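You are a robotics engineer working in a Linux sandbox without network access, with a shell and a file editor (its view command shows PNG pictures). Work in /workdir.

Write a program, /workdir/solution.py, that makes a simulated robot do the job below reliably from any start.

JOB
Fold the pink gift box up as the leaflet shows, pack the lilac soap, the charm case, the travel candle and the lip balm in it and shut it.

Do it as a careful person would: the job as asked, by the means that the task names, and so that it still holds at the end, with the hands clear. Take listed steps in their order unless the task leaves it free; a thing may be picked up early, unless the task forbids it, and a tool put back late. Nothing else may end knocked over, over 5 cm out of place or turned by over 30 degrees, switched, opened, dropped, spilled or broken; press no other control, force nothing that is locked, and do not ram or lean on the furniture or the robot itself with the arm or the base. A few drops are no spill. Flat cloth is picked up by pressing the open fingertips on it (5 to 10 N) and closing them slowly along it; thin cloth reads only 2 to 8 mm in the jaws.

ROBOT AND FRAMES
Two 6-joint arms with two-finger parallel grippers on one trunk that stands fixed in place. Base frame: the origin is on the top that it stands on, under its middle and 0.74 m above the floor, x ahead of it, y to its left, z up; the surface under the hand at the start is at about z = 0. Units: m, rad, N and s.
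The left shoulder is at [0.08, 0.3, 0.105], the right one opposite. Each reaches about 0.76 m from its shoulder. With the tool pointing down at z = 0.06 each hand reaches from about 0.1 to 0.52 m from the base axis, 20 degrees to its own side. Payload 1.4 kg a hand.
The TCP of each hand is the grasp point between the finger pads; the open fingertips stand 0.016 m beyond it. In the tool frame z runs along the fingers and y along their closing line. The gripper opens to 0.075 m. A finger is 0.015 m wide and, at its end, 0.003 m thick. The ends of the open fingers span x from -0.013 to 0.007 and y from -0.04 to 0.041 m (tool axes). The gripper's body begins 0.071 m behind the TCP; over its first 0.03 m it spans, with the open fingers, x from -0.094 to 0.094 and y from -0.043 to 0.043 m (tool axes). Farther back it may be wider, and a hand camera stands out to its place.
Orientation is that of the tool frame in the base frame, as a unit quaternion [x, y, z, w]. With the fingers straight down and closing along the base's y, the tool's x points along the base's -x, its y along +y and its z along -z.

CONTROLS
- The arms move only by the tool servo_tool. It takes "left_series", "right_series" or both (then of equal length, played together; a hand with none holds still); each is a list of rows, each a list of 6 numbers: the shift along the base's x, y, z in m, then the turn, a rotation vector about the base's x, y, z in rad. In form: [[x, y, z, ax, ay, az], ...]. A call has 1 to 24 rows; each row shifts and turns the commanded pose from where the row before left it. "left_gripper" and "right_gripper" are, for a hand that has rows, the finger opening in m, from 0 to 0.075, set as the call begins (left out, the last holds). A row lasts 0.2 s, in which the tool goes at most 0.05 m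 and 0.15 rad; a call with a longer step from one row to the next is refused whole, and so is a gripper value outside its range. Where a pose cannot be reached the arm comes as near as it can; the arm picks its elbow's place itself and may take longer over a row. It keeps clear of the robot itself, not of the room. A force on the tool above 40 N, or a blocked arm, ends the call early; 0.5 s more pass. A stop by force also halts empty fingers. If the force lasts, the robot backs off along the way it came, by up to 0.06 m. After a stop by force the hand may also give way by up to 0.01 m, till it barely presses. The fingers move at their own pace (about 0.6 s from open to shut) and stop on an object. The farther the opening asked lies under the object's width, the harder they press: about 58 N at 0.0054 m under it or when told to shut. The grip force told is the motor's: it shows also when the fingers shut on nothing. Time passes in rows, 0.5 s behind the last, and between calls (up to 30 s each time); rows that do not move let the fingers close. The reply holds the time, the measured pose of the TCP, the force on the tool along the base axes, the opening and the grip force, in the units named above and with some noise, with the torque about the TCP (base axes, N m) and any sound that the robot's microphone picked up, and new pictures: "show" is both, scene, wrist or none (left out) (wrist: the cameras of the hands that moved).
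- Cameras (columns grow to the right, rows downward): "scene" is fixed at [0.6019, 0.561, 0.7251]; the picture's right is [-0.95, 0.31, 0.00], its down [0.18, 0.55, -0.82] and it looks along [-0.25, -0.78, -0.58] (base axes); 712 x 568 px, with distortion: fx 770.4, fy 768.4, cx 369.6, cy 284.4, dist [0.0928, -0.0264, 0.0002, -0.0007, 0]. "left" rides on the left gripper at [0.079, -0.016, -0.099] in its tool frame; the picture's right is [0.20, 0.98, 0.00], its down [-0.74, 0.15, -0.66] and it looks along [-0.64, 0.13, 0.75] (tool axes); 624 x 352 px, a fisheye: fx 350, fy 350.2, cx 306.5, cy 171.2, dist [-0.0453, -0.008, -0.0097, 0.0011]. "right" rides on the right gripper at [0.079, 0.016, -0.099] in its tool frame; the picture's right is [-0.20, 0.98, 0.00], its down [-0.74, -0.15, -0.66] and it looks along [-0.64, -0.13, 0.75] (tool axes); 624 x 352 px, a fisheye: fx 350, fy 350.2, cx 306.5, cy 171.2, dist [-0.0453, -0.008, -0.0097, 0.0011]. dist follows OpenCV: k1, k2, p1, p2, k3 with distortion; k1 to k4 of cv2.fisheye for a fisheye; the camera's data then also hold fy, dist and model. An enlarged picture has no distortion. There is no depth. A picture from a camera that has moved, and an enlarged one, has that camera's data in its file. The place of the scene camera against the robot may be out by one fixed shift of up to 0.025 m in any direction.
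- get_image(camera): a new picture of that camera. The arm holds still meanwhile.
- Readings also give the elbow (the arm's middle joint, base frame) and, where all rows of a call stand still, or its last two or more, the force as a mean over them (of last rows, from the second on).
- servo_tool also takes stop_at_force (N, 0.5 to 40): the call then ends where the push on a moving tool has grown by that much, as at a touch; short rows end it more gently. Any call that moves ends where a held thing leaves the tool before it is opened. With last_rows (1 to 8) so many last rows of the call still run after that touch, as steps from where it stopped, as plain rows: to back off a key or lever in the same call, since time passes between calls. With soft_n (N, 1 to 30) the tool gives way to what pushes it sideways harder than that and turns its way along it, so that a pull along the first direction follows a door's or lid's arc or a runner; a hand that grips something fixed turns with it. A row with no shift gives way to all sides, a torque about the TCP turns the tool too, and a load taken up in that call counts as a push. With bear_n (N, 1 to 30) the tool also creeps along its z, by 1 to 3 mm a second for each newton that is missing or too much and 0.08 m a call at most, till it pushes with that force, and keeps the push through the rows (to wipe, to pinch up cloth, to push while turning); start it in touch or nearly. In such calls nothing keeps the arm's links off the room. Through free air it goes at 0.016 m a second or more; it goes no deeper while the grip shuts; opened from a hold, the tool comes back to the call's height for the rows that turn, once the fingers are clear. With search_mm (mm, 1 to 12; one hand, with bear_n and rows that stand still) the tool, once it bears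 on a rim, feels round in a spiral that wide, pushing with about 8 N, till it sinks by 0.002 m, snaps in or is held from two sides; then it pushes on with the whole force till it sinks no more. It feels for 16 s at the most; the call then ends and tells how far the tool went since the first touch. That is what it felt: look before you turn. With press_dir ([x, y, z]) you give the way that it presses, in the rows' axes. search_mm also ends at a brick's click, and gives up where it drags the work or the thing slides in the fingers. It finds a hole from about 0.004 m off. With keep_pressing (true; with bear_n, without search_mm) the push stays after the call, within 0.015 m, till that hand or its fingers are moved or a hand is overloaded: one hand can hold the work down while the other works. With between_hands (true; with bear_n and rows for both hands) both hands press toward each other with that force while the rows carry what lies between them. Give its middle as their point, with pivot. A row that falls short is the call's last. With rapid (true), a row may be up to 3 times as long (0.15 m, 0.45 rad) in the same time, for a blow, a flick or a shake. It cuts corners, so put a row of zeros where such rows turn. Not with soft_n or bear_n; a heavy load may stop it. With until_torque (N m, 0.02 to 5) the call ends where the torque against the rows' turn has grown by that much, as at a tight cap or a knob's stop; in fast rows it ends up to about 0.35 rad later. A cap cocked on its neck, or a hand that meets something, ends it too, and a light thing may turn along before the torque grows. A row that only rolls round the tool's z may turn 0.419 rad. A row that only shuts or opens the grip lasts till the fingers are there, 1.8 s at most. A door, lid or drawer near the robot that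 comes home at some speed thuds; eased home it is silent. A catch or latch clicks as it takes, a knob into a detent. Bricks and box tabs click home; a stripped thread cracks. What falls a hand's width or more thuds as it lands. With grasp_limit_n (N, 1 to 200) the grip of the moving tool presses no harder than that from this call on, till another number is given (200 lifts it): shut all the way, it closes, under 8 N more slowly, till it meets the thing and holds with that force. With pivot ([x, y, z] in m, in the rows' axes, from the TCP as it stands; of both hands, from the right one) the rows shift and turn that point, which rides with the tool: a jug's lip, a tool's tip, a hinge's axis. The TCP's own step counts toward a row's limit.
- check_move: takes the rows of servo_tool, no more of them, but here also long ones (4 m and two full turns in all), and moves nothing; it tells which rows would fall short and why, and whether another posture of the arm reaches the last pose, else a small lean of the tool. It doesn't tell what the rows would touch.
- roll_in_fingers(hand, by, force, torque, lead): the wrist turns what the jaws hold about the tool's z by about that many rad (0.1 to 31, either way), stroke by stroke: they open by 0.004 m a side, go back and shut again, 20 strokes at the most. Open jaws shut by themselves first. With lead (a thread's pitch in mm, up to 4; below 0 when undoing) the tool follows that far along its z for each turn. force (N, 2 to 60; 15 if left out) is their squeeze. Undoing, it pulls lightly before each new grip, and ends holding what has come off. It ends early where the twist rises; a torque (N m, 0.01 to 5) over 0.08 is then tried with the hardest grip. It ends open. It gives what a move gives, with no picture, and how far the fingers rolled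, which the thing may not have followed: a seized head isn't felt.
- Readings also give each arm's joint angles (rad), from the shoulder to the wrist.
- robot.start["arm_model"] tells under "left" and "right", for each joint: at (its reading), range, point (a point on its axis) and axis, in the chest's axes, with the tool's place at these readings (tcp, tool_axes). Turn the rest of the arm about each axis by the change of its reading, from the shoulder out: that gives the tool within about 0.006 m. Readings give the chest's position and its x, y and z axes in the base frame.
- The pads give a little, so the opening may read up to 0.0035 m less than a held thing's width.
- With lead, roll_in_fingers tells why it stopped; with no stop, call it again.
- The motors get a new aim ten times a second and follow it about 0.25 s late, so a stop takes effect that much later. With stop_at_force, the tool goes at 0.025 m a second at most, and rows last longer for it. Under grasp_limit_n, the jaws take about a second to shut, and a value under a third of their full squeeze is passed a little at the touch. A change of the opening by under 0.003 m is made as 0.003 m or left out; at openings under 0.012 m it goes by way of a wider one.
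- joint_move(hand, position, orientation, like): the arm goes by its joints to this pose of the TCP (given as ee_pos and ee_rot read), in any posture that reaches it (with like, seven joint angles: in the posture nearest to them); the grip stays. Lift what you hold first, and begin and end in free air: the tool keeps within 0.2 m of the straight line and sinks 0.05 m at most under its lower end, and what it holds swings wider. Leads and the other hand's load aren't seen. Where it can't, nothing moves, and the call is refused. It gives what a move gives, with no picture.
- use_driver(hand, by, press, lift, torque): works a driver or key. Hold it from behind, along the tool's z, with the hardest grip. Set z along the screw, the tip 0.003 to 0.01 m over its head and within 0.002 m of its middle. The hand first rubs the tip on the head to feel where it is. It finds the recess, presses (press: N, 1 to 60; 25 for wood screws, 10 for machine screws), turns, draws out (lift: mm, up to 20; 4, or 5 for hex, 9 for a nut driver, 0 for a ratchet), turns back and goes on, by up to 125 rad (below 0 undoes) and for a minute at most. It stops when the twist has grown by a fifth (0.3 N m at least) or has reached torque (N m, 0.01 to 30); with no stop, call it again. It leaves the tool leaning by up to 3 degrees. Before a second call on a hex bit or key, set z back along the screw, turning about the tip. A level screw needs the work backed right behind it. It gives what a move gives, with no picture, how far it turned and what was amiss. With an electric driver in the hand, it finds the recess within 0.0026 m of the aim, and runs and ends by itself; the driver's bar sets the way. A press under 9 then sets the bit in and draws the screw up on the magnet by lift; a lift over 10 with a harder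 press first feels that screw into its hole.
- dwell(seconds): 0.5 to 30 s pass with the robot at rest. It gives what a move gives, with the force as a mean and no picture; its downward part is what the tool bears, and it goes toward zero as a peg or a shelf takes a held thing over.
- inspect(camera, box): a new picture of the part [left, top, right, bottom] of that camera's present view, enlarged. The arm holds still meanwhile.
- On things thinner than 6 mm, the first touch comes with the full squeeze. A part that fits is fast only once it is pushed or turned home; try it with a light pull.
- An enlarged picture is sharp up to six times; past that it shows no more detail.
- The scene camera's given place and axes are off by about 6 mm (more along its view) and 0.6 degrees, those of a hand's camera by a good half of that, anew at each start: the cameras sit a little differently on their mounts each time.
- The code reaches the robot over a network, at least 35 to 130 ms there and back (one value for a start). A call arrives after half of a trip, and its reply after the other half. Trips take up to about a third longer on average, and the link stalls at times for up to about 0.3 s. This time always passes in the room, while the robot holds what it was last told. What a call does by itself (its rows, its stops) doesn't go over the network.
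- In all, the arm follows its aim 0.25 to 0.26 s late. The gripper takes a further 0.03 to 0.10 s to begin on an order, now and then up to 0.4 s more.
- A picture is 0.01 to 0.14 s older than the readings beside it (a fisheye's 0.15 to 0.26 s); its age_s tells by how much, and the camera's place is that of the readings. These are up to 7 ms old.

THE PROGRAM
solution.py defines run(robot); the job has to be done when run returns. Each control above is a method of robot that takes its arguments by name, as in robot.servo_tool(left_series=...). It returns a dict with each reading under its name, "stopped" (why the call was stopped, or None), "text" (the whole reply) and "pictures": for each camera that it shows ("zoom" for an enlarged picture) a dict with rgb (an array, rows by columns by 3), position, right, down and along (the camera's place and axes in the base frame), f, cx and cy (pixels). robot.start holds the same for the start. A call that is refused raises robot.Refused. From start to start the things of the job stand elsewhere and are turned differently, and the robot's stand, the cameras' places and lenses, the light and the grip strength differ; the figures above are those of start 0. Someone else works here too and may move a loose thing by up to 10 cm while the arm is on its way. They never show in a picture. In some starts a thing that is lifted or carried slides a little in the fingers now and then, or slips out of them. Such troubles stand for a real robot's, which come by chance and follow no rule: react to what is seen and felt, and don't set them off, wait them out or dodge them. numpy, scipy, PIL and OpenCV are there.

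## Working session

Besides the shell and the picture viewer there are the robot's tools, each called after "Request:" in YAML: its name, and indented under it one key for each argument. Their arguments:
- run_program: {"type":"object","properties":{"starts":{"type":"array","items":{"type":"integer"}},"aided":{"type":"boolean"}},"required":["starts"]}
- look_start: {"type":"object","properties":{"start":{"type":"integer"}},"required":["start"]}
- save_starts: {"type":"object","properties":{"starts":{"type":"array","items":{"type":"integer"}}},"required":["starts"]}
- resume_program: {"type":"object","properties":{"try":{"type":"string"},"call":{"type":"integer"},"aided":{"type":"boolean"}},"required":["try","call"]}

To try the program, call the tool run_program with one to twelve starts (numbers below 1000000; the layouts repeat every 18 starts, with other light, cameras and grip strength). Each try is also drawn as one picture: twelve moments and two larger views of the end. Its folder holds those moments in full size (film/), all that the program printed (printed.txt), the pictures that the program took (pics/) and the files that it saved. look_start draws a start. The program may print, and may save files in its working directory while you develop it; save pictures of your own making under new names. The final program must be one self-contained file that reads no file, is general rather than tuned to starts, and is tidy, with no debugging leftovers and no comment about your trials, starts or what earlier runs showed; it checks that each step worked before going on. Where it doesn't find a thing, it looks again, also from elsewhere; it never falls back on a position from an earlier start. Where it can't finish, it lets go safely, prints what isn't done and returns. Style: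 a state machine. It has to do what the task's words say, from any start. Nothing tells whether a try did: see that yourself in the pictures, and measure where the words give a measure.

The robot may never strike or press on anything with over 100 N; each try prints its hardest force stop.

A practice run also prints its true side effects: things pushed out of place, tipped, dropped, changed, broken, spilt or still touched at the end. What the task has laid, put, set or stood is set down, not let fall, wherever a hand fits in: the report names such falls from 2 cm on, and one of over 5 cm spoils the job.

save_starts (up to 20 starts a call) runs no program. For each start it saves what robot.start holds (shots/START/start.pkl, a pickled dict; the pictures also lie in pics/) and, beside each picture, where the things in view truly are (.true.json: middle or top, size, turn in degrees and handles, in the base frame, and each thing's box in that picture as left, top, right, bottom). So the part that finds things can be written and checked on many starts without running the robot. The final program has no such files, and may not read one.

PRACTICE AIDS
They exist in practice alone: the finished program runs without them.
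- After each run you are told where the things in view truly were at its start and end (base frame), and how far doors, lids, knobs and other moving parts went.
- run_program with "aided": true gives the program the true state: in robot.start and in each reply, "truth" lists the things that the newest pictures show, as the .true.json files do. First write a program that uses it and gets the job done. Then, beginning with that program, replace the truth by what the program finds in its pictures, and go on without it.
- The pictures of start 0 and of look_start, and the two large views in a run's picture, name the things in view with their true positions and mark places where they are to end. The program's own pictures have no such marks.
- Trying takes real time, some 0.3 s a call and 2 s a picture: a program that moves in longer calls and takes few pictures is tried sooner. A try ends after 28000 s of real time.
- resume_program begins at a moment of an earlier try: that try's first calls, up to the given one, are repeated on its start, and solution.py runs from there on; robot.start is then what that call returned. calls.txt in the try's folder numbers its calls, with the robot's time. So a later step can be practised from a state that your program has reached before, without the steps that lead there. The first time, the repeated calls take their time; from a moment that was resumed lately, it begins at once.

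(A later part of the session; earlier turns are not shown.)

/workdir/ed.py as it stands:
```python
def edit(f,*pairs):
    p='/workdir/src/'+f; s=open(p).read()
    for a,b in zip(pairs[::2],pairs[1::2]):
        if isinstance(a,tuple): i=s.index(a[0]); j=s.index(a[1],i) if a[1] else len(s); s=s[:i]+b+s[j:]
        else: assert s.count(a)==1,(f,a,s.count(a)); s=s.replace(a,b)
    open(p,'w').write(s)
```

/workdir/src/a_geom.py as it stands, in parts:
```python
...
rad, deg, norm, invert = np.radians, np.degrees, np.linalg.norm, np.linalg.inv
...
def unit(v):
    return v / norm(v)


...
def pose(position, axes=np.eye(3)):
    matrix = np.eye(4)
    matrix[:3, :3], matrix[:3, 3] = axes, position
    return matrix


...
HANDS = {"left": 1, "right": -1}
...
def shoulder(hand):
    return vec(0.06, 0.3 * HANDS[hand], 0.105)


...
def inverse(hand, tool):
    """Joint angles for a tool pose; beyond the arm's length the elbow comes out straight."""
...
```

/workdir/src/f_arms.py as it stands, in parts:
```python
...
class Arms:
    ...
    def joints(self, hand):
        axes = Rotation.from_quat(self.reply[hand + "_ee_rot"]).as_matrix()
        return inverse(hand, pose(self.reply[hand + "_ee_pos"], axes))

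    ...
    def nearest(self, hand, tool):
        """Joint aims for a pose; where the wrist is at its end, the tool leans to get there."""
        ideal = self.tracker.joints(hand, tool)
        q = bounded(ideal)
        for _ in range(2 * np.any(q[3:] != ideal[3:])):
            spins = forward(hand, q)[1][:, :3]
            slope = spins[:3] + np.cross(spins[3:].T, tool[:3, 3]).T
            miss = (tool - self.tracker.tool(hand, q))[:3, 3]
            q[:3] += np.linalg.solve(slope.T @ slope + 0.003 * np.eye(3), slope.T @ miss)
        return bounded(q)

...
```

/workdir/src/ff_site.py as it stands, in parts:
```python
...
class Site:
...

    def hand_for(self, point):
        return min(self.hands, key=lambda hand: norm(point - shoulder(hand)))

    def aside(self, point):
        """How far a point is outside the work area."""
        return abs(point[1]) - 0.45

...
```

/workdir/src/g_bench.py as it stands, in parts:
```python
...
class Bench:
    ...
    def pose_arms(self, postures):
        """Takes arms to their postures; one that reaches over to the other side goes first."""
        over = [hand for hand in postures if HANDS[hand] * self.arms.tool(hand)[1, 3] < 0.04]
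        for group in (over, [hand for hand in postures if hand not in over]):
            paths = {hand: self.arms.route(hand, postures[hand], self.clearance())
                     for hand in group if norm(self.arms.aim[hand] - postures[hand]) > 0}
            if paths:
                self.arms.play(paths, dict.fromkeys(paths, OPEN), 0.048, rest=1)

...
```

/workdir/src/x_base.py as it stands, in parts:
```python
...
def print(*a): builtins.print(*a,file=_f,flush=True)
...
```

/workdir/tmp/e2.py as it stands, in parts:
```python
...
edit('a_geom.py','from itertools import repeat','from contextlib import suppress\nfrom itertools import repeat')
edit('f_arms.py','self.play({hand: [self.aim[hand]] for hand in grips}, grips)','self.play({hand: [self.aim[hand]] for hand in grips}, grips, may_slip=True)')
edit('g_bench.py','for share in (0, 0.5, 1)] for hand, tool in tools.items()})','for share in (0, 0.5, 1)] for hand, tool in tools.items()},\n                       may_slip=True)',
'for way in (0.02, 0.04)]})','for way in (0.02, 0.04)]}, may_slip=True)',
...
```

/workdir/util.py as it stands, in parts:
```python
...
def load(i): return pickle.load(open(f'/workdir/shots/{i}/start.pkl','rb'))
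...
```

```bash
cd /workdir && cat tmp/st.py; cat tmp/sw.txt; python3 tmp/st.py 4 <<'EOF'
R=pickle.load(open('rows4.pkl','rb'))
np.set_printoptions(precision=2,suppress=True,linewidth=200)
idx=[i for i,r in enumerate(R) if r[0][0]=='crease_wings' and 'shift_box' not in r[0]]
for i in idx[::2]:
    w,T,b,m=R[i]; print(w[1:],inverse('left',T['left']),T['left'][:3,3], inverse('right',T['right']))
EOF
```

```text
# station search: python3 tmp/st.py LAYOUT what
import os; os.environ['LIB']='1'; exec(open('/workdir/dry.py').read())
import time; G['say']=lambda *a:None
SL=[]; _s=Arms.solve
def solve(s,h,tool,*a):
    q=s.tracker.joints(h,tool); SL.append((slack(q),h[0]+str(int(np.argmin(np.minimum(q-JOINT_LOW,JOINT_HIGH-q)))+1 if slack(q)<q[2]-.5 else 0),sys._getframe(1).f_code.co_name)); return _s(s,h,tool,*a)
Arms.solve=solve
F=Fake(); _b=Bench.look
def trial(states,place,shape,every=2,skip=('box foot','box mast'),look=False,**attrs):
    site=Corner() if CORNER else Site(); site.measure([]) if not hasattr(trial,'m') else None
    trial.m=getattr(trial,'m',(site.edge,site.fences)); site.edge,site.fences=trial.m; site.__dict__.update(attrs); box=Box(place,shape)
    F.T={h:forward(h,site.lookout(h,box))[0] for h in HANDS}; j=G['JOB']=Job(F,site); j.tracker.box=box; ROWS.clear(); SL.clear()
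    if not look: j.look=lambda:None
    try:
        for s in states: getattr(j,s)() if isinstance(s,str) else s(j)
    except Trouble as e: return -0.3+len(SL)*.002+0.05*max(-1,SL[-1][0] if SL else -1),(str(e),SL[-1:],len(SL))
    W=judge(ROWS,every); m={}
    for where,w in W.items():
        for k,d in w.items():
            if k.endswith('slack'): continue
            if k in skip: d=0.03+d/4
            if 'travel' in where or 'pose_arms' in where: d+=0.015
            if d<m.get(k,(9,))[0]: m[k]=(d,where[where[0]=='opt'][:6]+'/'+where[-1])
    s=min(SL,default=(1,"","")); m['slack '+s[1]]=(s[0]/5+0.005,s[2]); o=sorted((d,k,w) for k,(d,w) in m.items())
    return -0.008*np.log(sum(np.exp(-d/0.008) for d,_,_ in o)),' | '.join('%s %s %.0f'%(k,w,d*1e3) for d,k,w in o[:5])
def keys(*L):
    m={}
    for i,(box,T,*sl) in enumerate(L):
        for k,d in margins({h:inverse(h,t) for h,t in T.items()},box,CORNER,list(T),bool(sl)).items():
            d=0.03+d/4 if k in('box foot','box mast') else d+.005*k.endswith('slack')
            if d<m.get(k,(9,))[0]: m[k]=(d,i)
        for h,t in T.items():
            e=norm(forward(h,inverse(h,t))[0][:3,3]-t[:3,3])
            if e>1e-4: m['far%d'%i]=(-.05-e,i)
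    o=sorted((d,k,w) for k,(d,w) in m.items())
    return -0.008*np.log(sum(np.exp(-d/0.008) for d,_,_ in o)),' | '.join('%s %s %.0f'%(k,w,d*1e3) for d,k,w in o[:6])
def opt(f,x0,sd,secs=60,tag=''):
    x=np.array(x0,float); sd=np.array(sd,float); best=f(*x); t=time.time(); g=np.random.default_rng(0); n=0
    while time.time()-t<secs:
        y=x+sd*g.normal(size=len(x))*g.choice([1,.5,.2]); r=f(*y); n+=1
        if r[0]>best[0]: x,best=y,r
    print(tag,n,x.round(3).tolist(),'%.0f'%(best[0]*1e3),best[1],flush=True); return x
S1={'side+':68,'side-':68}; S2={**S1,**{n:80 for n in EARS}}; S3={**S2,**LOCKED,'front':89.3}; S4={**S3,'back':17,'lid':1,'tuck':44}; S5={**S4,'wing+':67,'wing-':67}; S6={**S4,'wing+':89,'wing-':89}
exec(sys.stdin.read())
R=pickle.load(open('rows%d.pkl'%st,'rb')); S=600; px=lambda p:(int((0.5-p[1])*S),int((0.8-p[0])*S))
im=topview([],st,S); 
for w,b in pickle.load(open('boxes%d.pkl'%st,'rb')):
    if w=='gift': cv2.circle(im,px(b),int(.03*S),(0,0,255),2); continue
    b=Box(*b); col=tuple(int(x) for x in np.random.default_rng(sum(map(ord,w))).integers(0,230,3))
    cv2.polylines(im,[cv2.convexHull(np.array([px(x) for x in b.corners()]))],True,col,1)
for w,T,b,mv in R:
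    if w[0] in('pack','clear_table'): continue
    for h in mv:
        for p in apply(T[h],HULL):
            if p[2]<.045: cv2.circle(im,px(p),1,(255,0,0) if h=='left' else (0,0,0),-1)
cv2.imwrite('m%d.png'%st,im)
('travel',) [-0.98  0.27  1.24  1.09 -0.57 -1.18] [ 0.19 -0.11  0.26] [-0.04 -0.54  2.02  1.26  0.74  1.48]
('travel',) [-0.93  0.41  1.12  1.15 -0.52 -0.94] [ 0.23 -0.12  0.23] [-0.05 -0.59  2.11  1.23  0.61  1.27]
('travel',) [-0.89  0.54  0.99  1.21 -0.46 -0.69] [ 0.27 -0.11  0.19] [-0.06 -0.63  2.2   1.19  0.48  1.06]
('travel',) [-0.84  0.71  0.8   1.32 -0.41 -0.45] [ 0.31 -0.1   0.16] [-0.08 -0.67  2.25  1.19  0.35  0.86]
('travel',) [-0.79  0.89  0.53  1.49 -0.35 -0.21] [ 0.34 -0.08  0.14] [-0.09 -0.7   2.28  1.2   0.22  0.65]
() [-0.8   0.83  0.78  1.3  -0.35 -0.21] [ 0.34 -0.08  0.1 ] [-0.1  -0.7   2.42  1.07  0.22  0.64]
() [-0.8   0.86  0.83  1.22 -0.35 -0.21] [ 0.35 -0.09  0.08] [-0.11 -0.67  2.51  0.95  0.23  0.63]
() [-0.84  0.87  0.81  1.21 -0.36 -0.25] [ 0.33 -0.11  0.08] [-0.02 -0.63  2.49  0.89  0.2   0.72]
() [-0.86  0.9   0.8   1.18 -0.37 -0.27] [ 0.33 -0.12  0.07] [ 0.02 -0.58  2.51  0.79  0.2   0.76]
() [-0.86  0.94  0.81  1.12 -0.37 -0.27] [ 0.33 -0.13  0.05] [ 0.   -0.53  2.58  0.67  0.21  0.74]
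() [-0.9   0.96  0.82  1.1  -0.39 -0.3 ] [ 0.32 -0.14  0.04] [ 0.05 -0.49  2.58  0.6   0.21  0.79]
() [-0.91  0.99  0.86  1.06 -0.36 -0.31] [ 0.31 -0.14  0.01] [ 0.1  -0.43  2.61  0.55  0.17  0.82]
('rise',) [-0.92  1.01  0.87  1.04 -0.34 -0.32] [ 0.31 -0.14 -0.  ] [ 0.12 -0.4   2.63  0.52  0.15  0.84]
('rise',) [-0.92  1.01  0.74  1.18 -0.34 -0.32] [ 0.31 -0.14  0.03] [ 0.12 -0.46  2.52  0.7   0.15  0.84]
('rise',) [-0.92  1.07  0.48  1.38 -0.34 -0.32] [ 0.31 -0.14  0.07] [ 0.12 -0.49  2.39  0.85  0.15  0.84]
('look', 'pose_arms') [-0.92  1.04  0.24  1.52 -0.34 -0.32] [ 0.31 -0.14  0.14] [ 0.12 -0.49  2.39  0.85  0.15  0.84]
('look', 'pose_arms') [-0.94  0.87  0.58  1.35 -0.4  -0.54] [ 0.28 -0.15  0.15] [ 0.12 -0.49  2.39  0.85  0.15  0.84]
('look', 'pose_arms') [-0.96  0.63  0.89  1.22 -0.47 -0.81] [ 0.24 -0.15  0.19] [ 0.12 -0.49  2.39  0.85  0.15  0.84]
('look', 'pose_arms') [-0.99  0.34  1.16  1.11 -0.56 -1.14] [ 0.2  -0.13  0.25] [ 0.12 -0.49  2.39  0.85  0.15  0.84]
('look', 'pose_arms') [-1.    0.2   1.3   1.06 -0.6  -1.3 ] [ 0.17 -0.11  0.28] [ 0.12 -0.49  2.39  0.85  0.15  0.84]
('look', 'pose_arms') [-1.    0.2   1.3   1.06 -0.6  -1.3 ] [ 0.17 -0.11  0.28] [ 0.12 -0.49  2.19  1.05  0.15  0.84]
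('look', 'pose_arms') [-1.    0.2   1.3   1.06 -0.6  -1.3 ] [ 0.17 -0.11  0.28] [ 0.08 -0.49  2.19  1.06  0.31  1.03]
('look', 'pose_arms') [-1.    0.2   1.3   1.06 -0.6  -1.3 ] [ 0.17 -0.11  0.28] [ 0.04 -0.5   2.19  1.07  0.47  1.21]
('look', 'pose_arms') [-1.    0.2   1.3   1.06 -0.6  -1.3 ] [ 0.17 -0.11  0.28] [ 0.01 -0.51  2.08  1.17  0.64  1.4 ]
('look', 'pose_arms') [-1.    0.2   1.3   1.06 -0.6  -1.3 ] [ 0.17 -0.11  0.28] [-0.03 -0.52  1.98  1.28  0.8   1.58]
```

View /workdir/tmp/a.png

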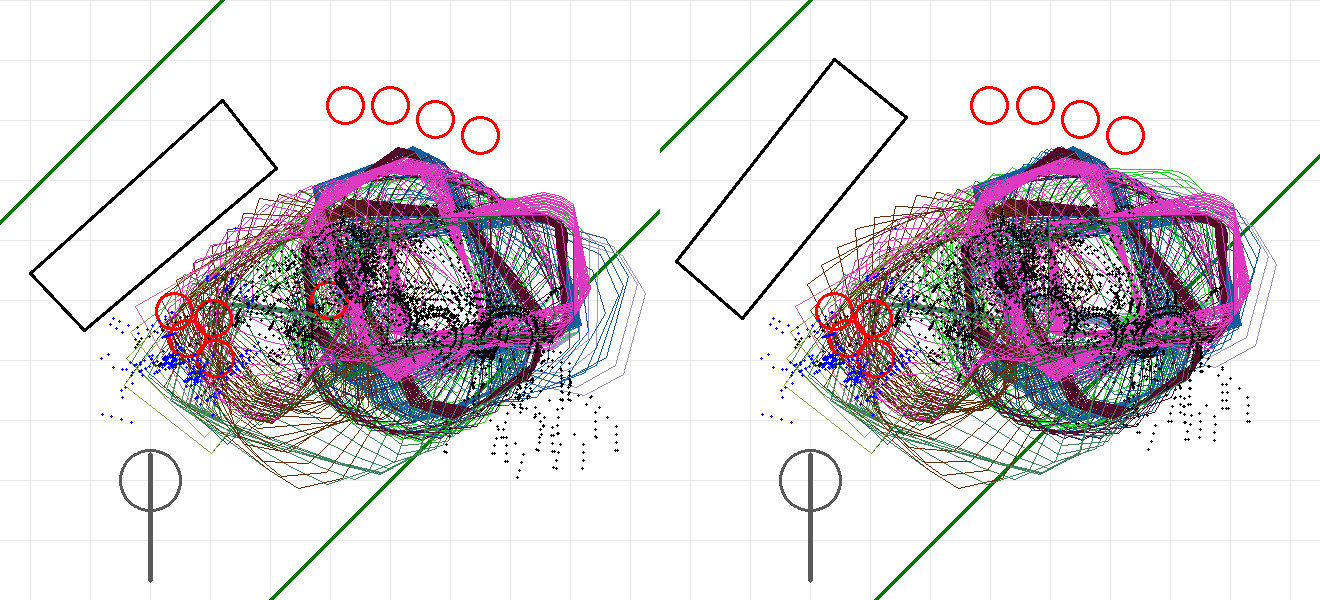

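```bash
cd /workdir && sed -n '/^def slack/,$p' src/a_geom.py; cat src/z_dev.py; cat tmp/x_inject.py; cat out
```

```text
def slack(q):
    """How far the joints are from their ends and from a straight elbow."""
    return min(np.min(q - JOINT_LOW), np.min(JOINT_HIGH - q), q[2] - 0.5)


def room(hand, q, fences):
    """How far the hand is from the mast, its own arm and the fences (normals and offsets)."""
    foot = shoulder(hand) * (1, 1, 0)
    top = shoulder(hand) + turn(q[0] * Z) @ (0.02 * X)
    elbow = top + turn(q[0] * Z) @ turn(q[1] * Y) @ (0.264 * Z)
    balls = apply(forward(hand, q)[0], HAND_BALLS[:, :3])
    posts = [(0.042 * X, vec(-0.167, 0, 0.45), 0.017), (ORIGIN, 0.006 * Z, 0.057),
             (foot - 0.063 * Y, foot + 0.063 * Y, 0.061), (top, elbow, 0.04)]
    gaps = [norm(np.linspace(start, end, 16)[:, None] - balls, axis=2) - radius
            for start, end, radius in posts]
    gaps += [balls @ normal + offset for normal, offset in fences]
    return (np.vstack(gaps) - HAND_BALLS[:, 3]).min()


def fingertip(point, axes, offset=0.0):
    """The tool pose that has a fingertip, so far along the closing line, at a point."""
    return pose(point - axes @ vec(0, offset, TIP), axes)


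import zlib,builtins,pickle,base64,traceback,time
_f=open('out.txt','w')
def say(*a): builtins.print(*a,file=_f,flush=True)
class Spy:
    def __init__(s,r): s.r=r; s.start=r.start; s.Refused=r.Refused; s.n=0; s.log=[]; s.true=None; s.T={}; s.clock=0; s.see(r.start); s.npic=0
    def see(s,r):
        if r.get('truth'):
            s.true=truebox(r['truth'],s.true); s.T.update({t['name']:t for t in r['truth']})
        s.clock=r.get('clock',s.clock)
    def __getattr__(s,name):
        def call(**k):
            r=getattr(s.r,name)(**k); s.n+=1; s.see(r); s.npic+=name in('get_image','inspect')
            s.log.append((s.n,name,k,{'where':[(f.name,f.lineno) for f in traceback.extract_stack() if f.filename==run.__code__.co_filename][:-1],**{a:b for a,b in r.items() if a!='pictures'}}))
            if name in('servo_tool','dwell'):
                for l in r['text'].split('\n'):
                    if not any(w in l[:22] for w in ('clock','ee_pos','ee_rot','wrist_force','moment','grip_width','grasp_force','joint angles','elbow:','chest','joints allow','mean force','stops so far','stopped in')): say('  >>',s.n,l[-120:])
            return r
        return call
def plain(b): return b and (b.place,b.angles)
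def gap(b,t):
    d=difference(t.place,b.place); return '%+.0f %+.0f %+.1f'%(d[0]*1e3,d[1]*1e3,deg(d[5]))+''.join(' %s %.0f/%.0f'%(SHORT[n],b.angles[n],t.angles[n]) for n in CREASES if abs(b.angles[n]-t.angles[n])>9)
class Dev(Job):
    def __init__(s,robot,site):
        super().__init__(robot,site); s.looks=[]; s.snaps=[]; s.scene=None; s.pics={}; t=s.tracker; observe=t.observe
        def watched(views,span,swing):
            s.looks.append(dict(n=s.robot.n,pics=[v.number for v in views],span=span,swing=swing,loose=set(t.loose),guess=plain(t.box),true=plain(s.robot.true),errors=t.errors.copy(),spread=t.spread.copy(),state=s.state))
            q=observe(views,span,swing); s.looks[-1].update(q=q,found=plain(t.box))
            if s.robot.true: say('  . look',s.robot.n,''.join(v.name[0] for v in views),'q%.2f'%q,gap(t.box,s.robot.true))
            return q
        t.observe=watched
    def picture(s,c):
        v=super().picture(c); v.number=s.robot.npic-1; s.pics[v.number]=dict(n=s.robot.n,cam=c,joints=v.joints,balance=v.balance,camera=v.camera,T={n:t for n,t in s.robot.T.items() if n in GIFTS}); return v
    def note(s,tag=''):
        r=s.arms.reply
        say('  ',s.robot.n,tag,boxstr(s.robot.true),'| w %.1f %.1f'%(r['left_grip_width']*1e3,r['right_grip_width']*1e3),'F',*[np.round(r[h+'_wrist_force']).astype(int).tolist() for h in HANDS])
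    def zoom(s,half=0.16,P=(0,0,0.02)):
        s.scene=s.scene or s.picture('scene'); P=apply((s.robot.true or s.box).place,vec(*P)); c=s.scene.project(P); w=half*s.scene.lens['f']/norm(P-s.scene.eye)
        b=[int(x) for x in (max(0,c[0]-w),max(0,c[1]-w*.8),min(712,c[0]+w),min(568,c[1]+w*.8))]
        if b[2]-b[0]>30 and b[3]-b[1]>30: s.robot.inspect(camera='scene',box=b)
    def gifterr(s,n):
        t=s.robot.T.get(n); return n[:5]+(' none' if n not in s.gifts else ' ?' if not t else ' %s'%np.round((s.gifts[n][:2,3]-t['centre'][:2])*1e3).astype(int).tolist())
    def note_gifts(s,views,names,in_box=False):
        super().note_gifts(views,names,in_box); say('  . gifts',*map(s.gifterr,names))
    def carry(s,name,*a):
        super().carry(name,*a); say('  . put',s.gifterr(name),s.gifts[name][:2,3].round(2),s.robot.true and name in s.robot.T and ((apply(invert(s.robot.true.place),vec(*s.robot.T[name]['centre']))[:2]-SLOTS[name][:2])*1e3).round())
    def pick(s,view,name,lean,source):
        super().pick(view,name,lean,source); say('  . pick',view.name[0],lean,'level %.0f'%(s.load[3][2,3]*1e3))
    def snap(s):
        t=s.tracker
        s.snaps.append((s.robot.n,pickle.dumps({**{k:v for k,v in s.__dict__.items() if k not in('robot','tracker','arms','looks','snaps','scene','pics','trouble','views','site')},'aim':dict(s.arms.aim),'clicks':s.arms.clicks,'locked':t.locked,'squeeze':dict(s.arms.squeeze),'fences':list(s.site.fences),'edge':s.site.edge,'errors':t.errors,'spread':t.spread,'box':plain(s.box),'true':plain(s.robot.true),'T':s.robot.T})))
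    def step(s):
        s.snap()
        if s.state==LAST or s.robot.clock>float(OPT.get('until',1e9)): raise KeyboardInterrupt
        say('==',s.state,s.robot.n,'t%.0f'%s.robot.clock,boxstr(s.robot.true)); return super().step()
    def recover(s):
        say('!! TROUBLE',s.trouble,[f.name for f in traceback.extract_tb(s.trouble.__traceback__)][1:]); s.note(); s.zoom()
        s.troubles=getattr(s,'troubles',0)+1
        if s.troubles>int(OPT.get('troubles',4)): raise KeyboardInterrupt
        return super().recover()
def run(robot):
    side=open_side(View("scene",robot.start["pictures"]["scene"])); spy=Spy(DevMirror(robot) if side=='left' else robot); j=Dev(spy,Corner() if side else Site()); globals()['JOB']=j
    if SNAP:
        _,n,b=min(SNAP,key=lambda x:abs(x[0]+0.6-spy.clock)); spy.n+=n; spy.log=[(spy.n,*spy.log[0][1:])]; say('resumed',n,spy.clock)
        d=pickle.loads(zlib.decompress(base64.b64decode(b))); d.pop('bounds',0); j.site.fences[:]=d.pop('fences',j.site.fences); j.site.edge=d.pop('edge'); j.arms.aim=d.pop('aim'); j.arms.clicks=d.pop('clicks'); j.tracker.locked=d.pop('locked',{**LOCKED,'front':89.3} if j.arms.clicks else {}); j.arms.squeeze=d.pop('squeeze',dict.fromkeys(HANDS,0)); j.tracker.errors=d.pop('errors'); j.tracker.spread=d.pop('spread'); j.tracker.box=Box(*d.pop('box')); t=d.pop('true'); spy.true=t and Box(*t); spy.T=d.pop('T'); j.__dict__.update(d)
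        j.state=FIRST or j.state; j.troubles=0
    try: j.work()
    except KeyboardInterrupt: pass
    except Exception: say('!! CRASH',traceback.format_exc(-4)[-900:])
    j.snap(); say('== END',j.state,spy.n,'t%.0f'%spy.clock,boxstr(spy.true))
    try: j.zoom()
    finally: pickle.dump(dict(log=spy.log,looks=j.looks,snaps=j.snaps,pics=j.pics,side=side),open('log.pkl','wb'))

LAYOUTS={0:(.261,-.298),1:(.237,-.318),2:(.262,.269),3:(.201,.117),4:(.279,-.375),5:(.322,.24),6:(.252,-.288),7:(.265,-.342),8:(.298,-.315),9:(.259,-.22),10:(.21,-.174),11:(.256,.297),12:(.247,.28),13:(.268,-.167),14:(.262,-.3),15:(.198,.074),16:(.178,.081),17:(.227,-.205)}
YAWS=[85,75,-110,85,-18,116,116,66,94,57,74,118,116,103,105,91,-94,65]
def layout(s):
    t=[t for t in s.robot.start['truth'] if t['name']=='pink gift box'][0]
    return min(LAYOUTS,key=lambda k:norm(vec(*LAYOUTS[k])-t['centre'][:2])+0.002*abs(YAWS[k]-t['yaw']))
def lock_front(s):
    if layout(s) in eval(OPT.get('lockfail','()')) and s.visits['lock_front']==1: raise Trouble('INJECTED')
    return Job.lock_front(s)
def tuck_in(s):
    k=eval(OPT.get('lidfail','{}')).get(layout(s))
    if k is not None and s.visits['tuck_in']==1:
        play=s.arms.play; left=[k]
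        def counted(*a,**kw):
            left[0]-=1
            if left[0]<0: del s.arms.play; raise Trouble('INJECTED')
            return play(*a,**kw)
        s.arms.play=counted
    return Job.tuck_in(s)
Dev.lock_front=lock_front; Dev.tuck_in=tuck_in
#!/bin/bash
# out [run] [start] [grep]
r=${1:-.}; [ $r = . ] && r=$(ls /workdir/runs|tail -1|cut -c1-3)
for d in /workdir/runs/${r}_start${2:-*}; do echo "#### $(basename $d)"; grep -E "${3:-.}" $d/out.txt | cut -c1-170; done
```

```bash
cd /workdir && cat > tmp/e.py <<'EOF'
from ed import edit
edit('f_arms.py','''        """Joint aims for a pose; where the wrist is at its end, the tool leans to get there."""
        ideal = self.tracker.joints(hand, tool)
''','''        """Joint aims for a pose; where the wrist is at its end, the tool leans to get there."""
        for _ in range(40):
            ideal = self.tracker.joints(hand, tool)
            if ideal[2] > 0.38:
                break
            tool = pose(0.004 * unit((shoulder(hand) - tool[:3, 3]) * (1, 1, 0))) @ tool
''')
edit('z_dev.py',"'edge':s.site.edge,","'edge':s.site.edge,'depth':getattr(s.site,'depth',0),","j.site.edge=d.pop('edge');","j.site.edge=d.pop('edge'); j.site.depth=d.pop('depth',0);")
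EOF
PYTHONPATH=. python3 tmp/e.py; sed -n '/^def inverse/,/^def slack/p' src/a_geom.py; TH=0.008 ./dc | grep -v put; python3 dry.py 0;  ./mkdev troubles=2 extra=tmp/x_inject.py 'lockfail=(10,17)'
```

```text
def inverse(hand, tool):
    """Joint angles for a tool pose; beyond the arm's length the elbow comes out straight."""
    wrist = apply(tool, vec(-0.044, 0, -0.1663)) - shoulder(hand)
    swing = np.arctan2(wrist[1], wrist[0])
    m = turn(-swing * Z) @ tool[:3, :3] @ FLANGE.T
    pitch = (np.arctan2(-m[2, 0], m[0, 0]) + 1.5) % (2 * np.pi) - 1.5
    r = np.hypot(wrist[0], wrist[1]) - 0.02 - 0.074 * np.cos(pitch)
    z = wrist[2] + 0.074 * np.sin(pitch)
    upper, fore = 0.264, np.hypot(0.245, 0.06)
    bend = np.arccos(np.clip((r * r + z * z - upper**2 - fore**2) / (2 * upper * fore), -1, 1))
    lift = np.arctan2(r, z) - np.arctan2(fore * np.sin(bend), upper + fore * np.cos(bend))
    elbow = bend + np.arctan2(0.06, 0.245)
    return vec(swing, lift, elbow, pitch - lift - elbow + np.pi / 2,
               np.arcsin(np.clip(m[1, 0], -1, 1)), np.arctan2(-m[1, 2], m[1, 1]))


def bounded(q):
    return np.clip(q, JOINT_LOW + 0.02, JOINT_HIGH - 0.02)


def slack(q):
clear_table/pick/lower r room=-2,
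raise_front/shift_box/release box foot=0,
raise_front/take/clamp box foot=0,
raise_front/clamp box foot=0,
raise_front/guide box foot=0,
raise_front/release box foot=0,
raise_front/hold_down/guide box foot=0,
pinch_front/pinch arms body-body=-1,
lock_front/travel box foot=0,
lock_front/release box foot=0,
fold_tuck/take/clamp box foot=0,
fold_tuck/shift_box/guide box foot=0,
fold_wing/slide_on/travel r table=3,
fold_wing/slide_on r table=1,
crease_wings/rise l slack=-4,
crease_wings/look/pose_arms l slack=0,
pack/look/pose_arms arms body-cam=-5,

== END done 558 t1031 (279,-375,2) h-108 

survey/pose_arms l leaf body=-14, l leaf motor=-6, l leaf cam=-16,
overhang/rub/lower box foot=0,
== END done 530 t991 (262,-269,2) h-160 
lift_sides/slide_on/travel l table=10, r table=10,
lift_sides/slide_on l table=10, r table=10,
pinch_front/pinch arms body-body=10,
lock_front/press arms body-body=12,
fold_wing/slide_on/travel l table=3, r table=3,
fold_wing/slide_on l table=3, r table=3,
raise_lid/lead l room=12,
== END done 408 t784 (261,-298,2) h-5 
```

```bash
cd /workdir && cat > tmp/e.py <<'EOF'
from ed import edit
edit('g_bench.py','''        """Takes arms to their postures; one that reaches over to the other side goes first."""
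        over = [hand for hand in postures if HANDS[hand] * self.arms.tool(hand)[1, 3] < 0.04]
''','''        """Takes arms to their postures; one that is in the other's way goes first."""
        over = [hand for hand in postures if self.site.in_the_way(hand, self.arms.tool(hand))]
''')
edit('ff_site.py','''    def hand_for(self, point):''','''    def in_the_way(self, hand, tool):
        return HANDS[hand] * tool[1, 3] < 0.04

    def hand_for(self, point):''',
'''    def aside(self, point):
        return norm((point''','''    def in_the_way(self, hand, tool):
        return hand == "right"

    def aside(self, point):
        return norm((point''')
EOF
PYTHONPATH=. python3 tmp/e.py; TH=0.018 ./dc | grep -E "arms|END";  ./mkdev troubles=2 extra=tmp/x_inject.py 'lockfail=(10,17)'
```

```text
survey/pose_arms l wall=17,
raise_front/guide arms body-body=16, box foot=0,
pinch_front/hold_side r room=14, arms body-body=12,
pinch_front/pinch arms body-body=-1,
lock_front/travel arms body-body=18, box foot=0,
lock_front/settle arms body-body=15,
lock_front/press arms body-body=13,
lock_front/rise arms body-body=17,
lock_front/release/grip arms body-body=9,
lock_front/release arms body-body=9, box foot=0,
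crease_wings/look/pose_arms l slack=0,
survey clear_table clear_table clear_table clear_table clear_table clear_table centre_blank calibrate overhang overhang lift_sides lift_sides overhang overhang overhang lift_sides lift_sides fold_side fold_side fold_side fold_side fold_side fold_side fold_ear fold_ear fold_ear fold_ear fold_ear fold_ear raise_front raise_front raise_front roll_front pinch_front lock_front check_front fold_tuck fold_tuck fold_tuck fold_wing fold_wing fold_wing fold_wing fold_wing crease_wings crease_wings crease_wings pack pack pack pack pack pack pack raise_lid tuck_in check_lid press_home check_lid END   . put lilac [146, -194] [ 0.3 -0.3] [-214. -250.]
== END done 568 t1057 (279,-375,2) h-108 
survey/pose_arms l leaf body=5, l leaf motor=-6, l leaf cam=-11,
survey clear_table clear_table clear_table clear_table clear_table centre_blank calibrate overhang overhang lift_sides lift_sides overhang overhang overhang lift_sides lift_sides fold_side fold_side fold_side fold_side fold_side fold_side fold_ear fold_ear fold_ear fold_ear fold_ear fold_ear raise_front raise_front raise_front roll_front pinch_front lock_front check_front fold_tuck fold_tuck fold_tuck fold_wing fold_wing fold_wing fold_wing fold_wing crease_wings crease_wings crease_wings pack pack pack pack pack pack raise_lid tuck_in check_lid press_home check_lid END   . put lilac [111, 125] [ 0.62 -0.3 ] [-181.  181.]
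== END done 541 t1020 (262,-269,2) h-160 
```

Request:
run_program:
  starts: [22,20,28]
  aided: true

```text
start 22: the program ran to its end; ended at 509 s after 428 calls; force stops 0; side effects: none; picture: runs/074_start22/film.png
truly, at the start (base frame, m): pink gift box middle [0.279, -0.375, 0.002], turned -18.0 degrees; lilac soap middle [0.154, -0.106, 0.013], turned -106.0 degrees; pink gift box inside top [0.279, -0.374, 0.003], turned -18.0 degrees; charm case middle [0.037, -0.109, 0.015], turned -102.0 degrees; travel candle middle [0.477, -0.445, 0.014], turned 169.0 degrees; lip balm middle [0.28, -0.601, 0.012], turned -128.0 degrees; pink gift box right back ear middle [0.413, -0.326, 0.002], turned to 0.0 degrees (shut 90.0, open 0.0); pink gift box right lid wing middle [0.429, -0.241, 0.002], turned to 0.0 degrees (shut 90.0, open 0.0); pink gift box back wall middle [0.305, -0.291, 0.002], turned to -0.0 degrees (shut 90.0, open 0.0); pink gift box lid middle [0.33, -0.212, 0.002], turned to -0.0 degrees (shut 90.0, open 0.0); pink gift box right side middle [0.386, -0.41, 0.002], turned to 0.0 degrees (shut 90.0, open 0.0); pink gift box lid flap middle [0.354, -0.137, 0.002], turned to 0.0 degrees (shut 90.0, open 0.0); pink gift box left lid wing middle [0.233, -0.178, 0.002], turned to 0.0 degrees (shut 90.0, open 0.0); pink gift box left back ear middle [0.197, -0.258, 0.002], turned to 0.0 degrees (shut 90.0, open 0.0); pink gift box right front ear middle [0.359, -0.496, 0.002], turned to -0.0 degrees (shut 90.0, open 0.0); pink gift box front wall middle [0.252, -0.459, 0.002], turned to -0.0 degrees (shut 90.0, open 0.0)
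truly, at the end (base frame, m): pink gift box middle [0.28, -0.378, 0.002], turned -18.0 degrees; lilac soap middle [0.629, -0.32, 0.013], turned -44.0 degrees; pink gift box inside top [0.281, -0.376, 0.003], turned -18.0 degrees; charm case middle [0.276, -0.377, 0.018], turned -135.0 degrees; travel candle middle [0.503, -0.649, 0.014], turned 96.0 degrees; lip balm middle [0.466, -0.717, 0.012], turned -85.0 degrees; pink gift box front wall middle [0.254, -0.462, 0.002], turned to 0.1 degrees (shut 90.0, open 0.0); pink gift box wall top middle [0.246, -0.486, 0.002], turned to -0.0 degrees (shut 90.0, open 0.0); pink gift box left side middle [0.172, -0.344, 0.002], turned to 0.1 degrees (shut 90.0, open 0.0); pink gift box inner wall middle [0.239, -0.509, 0.002], turned to -0.0 degrees (shut 90.0, open 0.0); pink gift box left front ear middle [0.145, -0.43, 0.002], turned to 0.0 degrees (shut 90.0, open 0.0); pink gift box back wall middle [0.307, -0.293, 0.002], turned to 0.0 degrees (shut 90.0, open 0.0); pink gift box right side middle [0.388, -0.412, 0.002], turned to 0.1 degrees (shut 90.0, open 0.0); pink gift box right front ear middle [0.361, -0.498, 0.002], turned to 0.0 degrees (shut 90.0, open 0.0); pink gift box left back ear middle [0.199, -0.26, 0.002], turned to 0.1 degrees (shut 90.0, open 0.0); pink gift box right back ear middle [0.414, -0.328, 0.002], turned to 0.1 degrees (shut 90.0, open 0.0)
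truly, parts that move: pink gift box right back ear turns from 90 (shut) to 0 (open) degrees: 0 at the start, 0 to 0.1 on the way, 0.1 at the end; pink gift box right lid wing turns from 90 (shut) to 0 (open) degrees: 0 at the start, 0 to 0 on the way, 0 at the end; pink gift box back wall turns from 90 (shut) to 0 (open) degrees: -0 at the start, -0 to 0.1 on the way, 0 at the end; pink gift box lid turns from 90 (shut) to 0 (open) degrees: -0 at the start, -0 to -0 on the way, -0 at the end; pink gift box right side turns from 90 (shut) to 0 (open) degrees: 0 at the start, 0 to 0.1 on the way, 0.1 at the end; pink gift box lid flap turns from 90 (shut) to 0 (open) degrees: 0 at the start, 0 to 0 on the way, 0 at the end; pink gift box left lid wing turns from 90 (shut) to 0 (open) degrees: 0 at the start, 0 to 0 on the way, -0 at the end; pink gift box left back ear turns from 90 (shut) to 0 (open) degrees: 0 at the start, 0 to 0.1 on the way, 0.1 at the end
Not done: the box is not shut. Stopped at 'clear table' (stopped in row 8 (right hand): the held thing left the tool; the commanded pose is now the measured one). Gifts not packed: lilac soap, charm case, travel candle, lip balm.

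start 20: the program ran to its end; ended at 461 s after 418 calls; force stops 0; side effects: none; picture: runs/074_start20/film.png
truly, at the start (base frame, m): pink gift box middle [0.262, 0.269, 0.002], turned -110.0 degrees; lilac soap middle [0.514, 0.425, 0.013], turned -10.0 degrees; pink gift box inside top [0.263, 0.269, 0.003], turned -110.0 degrees; charm case middle [0.47, 0.541, 0.015], turned 48.0 degrees; travel candle middle [0.183, 0.087, 0.014], turned 58.0 degrees; lip balm middle [0.131, 0.042, 0.012], turned -72.0 degrees; pink gift box left front ear middle [0.214, 0.406, 0.002], turned to -0.0 degrees (shut 90.0, open 0.0); leaflet middle [0.5, -0.023, 0.133], turned -141.0 degrees; pink gift box left side middle [0.299, 0.376, 0.002], turned to 0.0 degrees (shut 90.0, open 0.0); pink gift box inner wall middle [0.132, 0.315, 0.002], turned to 0.0 degrees (shut 90.0, open 0.0); pink gift box wall top middle [0.155, 0.307, 0.002], turned to -0.0 degrees (shut 90.0, open 0.0); pink gift box front wall middle [0.178, 0.299, 0.002], turned to -0.0 degrees (shut 90.0, open 0.0); pink gift box left back ear middle [0.382, 0.346, 0.002], turned to 0.0 degrees (shut 90.0, open 0.0); pink gift box right lid wing middle [0.391, 0.114, 0.002], turned to 0.0 degrees (shut 90.0, open 0.0); pink gift box right front ear middle [0.139, 0.193, 0.002], turned to -0.0 degrees (shut 90.0, open 0.0); pink gift box back wall middle [0.345, 0.24, 0.002], turned to -0.0 degrees (shut 90.0, open 0.0)
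truly, at the end (base frame, m): pink gift box middle [0.261, 0.27, 0.002], turned -110.0 degrees; lilac soap middle [0.637, 0.311, 0.013], turned -136.0 degrees; pink gift box inside top [0.263, 0.269, 0.003], turned -110.0 degrees; charm case middle [0.644, 0.424, 0.015], turned -6.0 degrees; travel candle middle [0.511, 0.657, 0.014], turned -138.0 degrees; lip balm middle [0.262, 0.269, 0.015], turned 11.0 degrees; pink gift box right side middle [0.223, 0.163, 0.002], turned to 0.1 degrees (shut 90.0, open 0.0); pink gift box front wall middle [0.178, 0.299, 0.002], turned to 0.1 degrees (shut 90.0, open 0.0); pink gift box back wall middle [0.344, 0.24, 0.002], turned to 0.0 degrees (shut 90.0, open 0.0); pink gift box wall top middle [0.154, 0.308, 0.002], turned to -0.0 degrees (shut 90.0, open 0.0); pink gift box right front ear middle [0.138, 0.194, 0.002], turned to 0.0 degrees (shut 90.0, open 0.0); pink gift box right back ear middle [0.306, 0.134, 0.002], turned to 0.1 degrees (shut 90.0, open 0.0); pink gift box inner wall middle [0.131, 0.316, 0.002], turned to -0.0 degrees (shut 90.0, open 0.0); pink gift box left side middle [0.299, 0.377, 0.002], turned to 0.1 degrees (shut 90.0, open 0.0); pink gift box left front ear middle [0.214, 0.407, 0.002], turned to 0.0 degrees (shut 90.0, open 0.0); pink gift box left back ear middle [0.381, 0.347, 0.002], turned to 0.1 degrees (shut 90.0, open 0.0)
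truly, parts that move: pink gift box left front ear turns from 90 (shut) to 0 (open) degrees: -0 at the start, -0 to 0.1 on the way, 0 at the end; pink gift box left side turns from 90 (shut) to 0 (open) degrees: 0 at the start, 0 to 0.1 on the way, 0.1 at the end; pink gift box inner wall turns from 90 (shut) to 0 (open) degrees: 0 at the start, 0 to 0 on the way, -0 at the end; pink gift box wall top turns from 90 (shut) to 0 (open) degrees: -0 at the start, -0 to -0 on the way, -0 at the end; pink gift box front wall turns from 90 (shut) to 0 (open) degrees: -0 at the start, -0 to 0.1 on the way, 0.1 at the end; pink gift box left back ear turns from 90 (shut) to 0 (open) degrees: 0 at the start, 0 to 0.1 on the way, 0.1 at the end; pink gift box right lid wing turns from 90 (shut) to 0 (open) degrees: 0 at the start, 0 to 0 on the way, 0 at the end; pink gift box right front ear turns from 90 (shut) to 0 (open) degrees: -0 at the start, -0 to -0 on the way, 0 at the end
Not done: the box is not shut. Stopped at 'clear table' (the lilac soap is not where it was put). Gifts not packed: lilac soap, charm case, travel candle, lip balm.

start 28: the program ran to its end; ended at 993 s after 622 calls; force stops 0; side effects: none; picture: runs/074_start28/film.png
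truly, at the start (base frame, m): pink gift box middle [0.21, -0.174, 0.002], turned 74.0 degrees; lilac soap middle [0.015, -0.502, 0.013], turned 179.0 degrees; pink gift box inside top [0.208, -0.174, 0.003], turned 74.0 degrees; charm case middle [0.175, -0.439, 0.015], turned 86.0 degrees; travel candle middle [0.161, 0.044, 0.014], turned 121.0 degrees; pink gift box inner wall middle [0.342, -0.213, 0.002], turned to 0.0 degrees (shut 90.0, open 0.0); pink gift box wall top middle [0.318, -0.206, 0.002], turned to -0.0 degrees (shut 90.0, open 0.0); pink gift box left front ear middle [0.264, -0.308, 0.002], turned to -0.0 degrees (shut 90.0, open 0.0); pink gift box front wall middle [0.294, -0.199, 0.002], turned to -0.0 degrees (shut 90.0, open 0.0); pink gift box right front ear middle [0.328, -0.092, 0.002], turned to -0.0 degrees (shut 90.0, open 0.0); pink gift box left side middle [0.178, -0.283, 0.002], turned to 0.0 degrees (shut 90.0, open 0.0); pink gift box right side middle [0.242, -0.066, 0.002], turned to 0.0 degrees (shut 90.0, open 0.0); pink gift box left back ear middle [0.094, -0.258, 0.002], turned to 0.0 degrees (shut 90.0, open 0.0); pink gift box back wall middle [0.125, -0.149, 0.002], turned to -0.0 degrees (shut 90.0, open 0.0); pink gift box right back ear middle [0.158, -0.041, 0.002], turned to 0.0 degrees (shut 90.0, open 0.0); pink gift box left lid wing middle [0.014, -0.224, 0.002], turned to 0.0 degrees (shut 90.0, open 0.0)
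truly, at the end (base frame, m): pink gift box inside top [0.276, 0.085, 0.003], turned -176.0 degrees; pink gift box lid middle [0.277, 0.08, 0.045], turned to 92.8 degrees (shut 90.0, open 0.0); pink gift box wall top middle [0.272, 0.15, 0.045], turned to 79.4 degrees (shut 90.0, open 0.0); pink gift box left side middle [0.368, 0.094, 0.023], turned to 89.1 degrees (shut 90.0, open 0.0); pink gift box lid flap middle [0.272, 0.142, 0.028], turned to 85.0 degrees (shut 90.0, open 0.0); pink gift box back wall middle [0.281, 0.019, 0.023], turned to 87.0 degrees (shut 90.0, open 0.0); pink gift box inner wall middle [0.272, 0.147, 0.025], turned to 101.0 degrees (shut 90.0, open 0.0); pink gift box front wall middle [0.271, 0.153, 0.023], turned to 89.5 degrees (shut 90.0, open 0.0); pink gift box right back ear middle [0.214, 0.019, 0.023], turned to 89.5 degrees (shut 90.0, open 0.0); pink gift box right side middle [0.185, 0.08, 0.023], turned to 89.1 degrees (shut 90.0, open 0.0)
truly, parts that move: pink gift box inner wall turns from 90 (shut) to 0 (open) degrees: 0 at the start, 0 to 116.5 on the way, 101 at the end; pink gift box wall top turns from 90 (shut) to 0 (open) degrees: -0 at the start, -0 to 82.5 on the way, 79.4 at the end; pink gift box left front ear turns from 90 (shut) to 0 (open) degrees: -0 at the start, -1.4 to 164.2 on the way, 89.5 at the end; pink gift box front wall turns from 90 (shut) to 0 (open) degrees: -0 at the start, -0.3 to 90.9 on the way, 89.5 at the end; pink gift box right front ear turns from 90 (shut) to 0 (open) degrees: -0 at the start, -1.4 to 131.1 on the way, 89.5 at the end; pink gift box left side turns from 90 (shut) to 0 (open) degrees: 0 at the start, 0 to 136.1 on the way, 89.1 at the end; pink gift box right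 side turns from 90 (shut) to 0 (open) degrees: 0 at the start, 0 to 136.2 on the way, 89.1 at the end; pink gift box left back ear turns from 90 (shut) to 0 (open) degrees: 0 at the start, -1.4 to 165.2 on the way, 89.4 at the end
```

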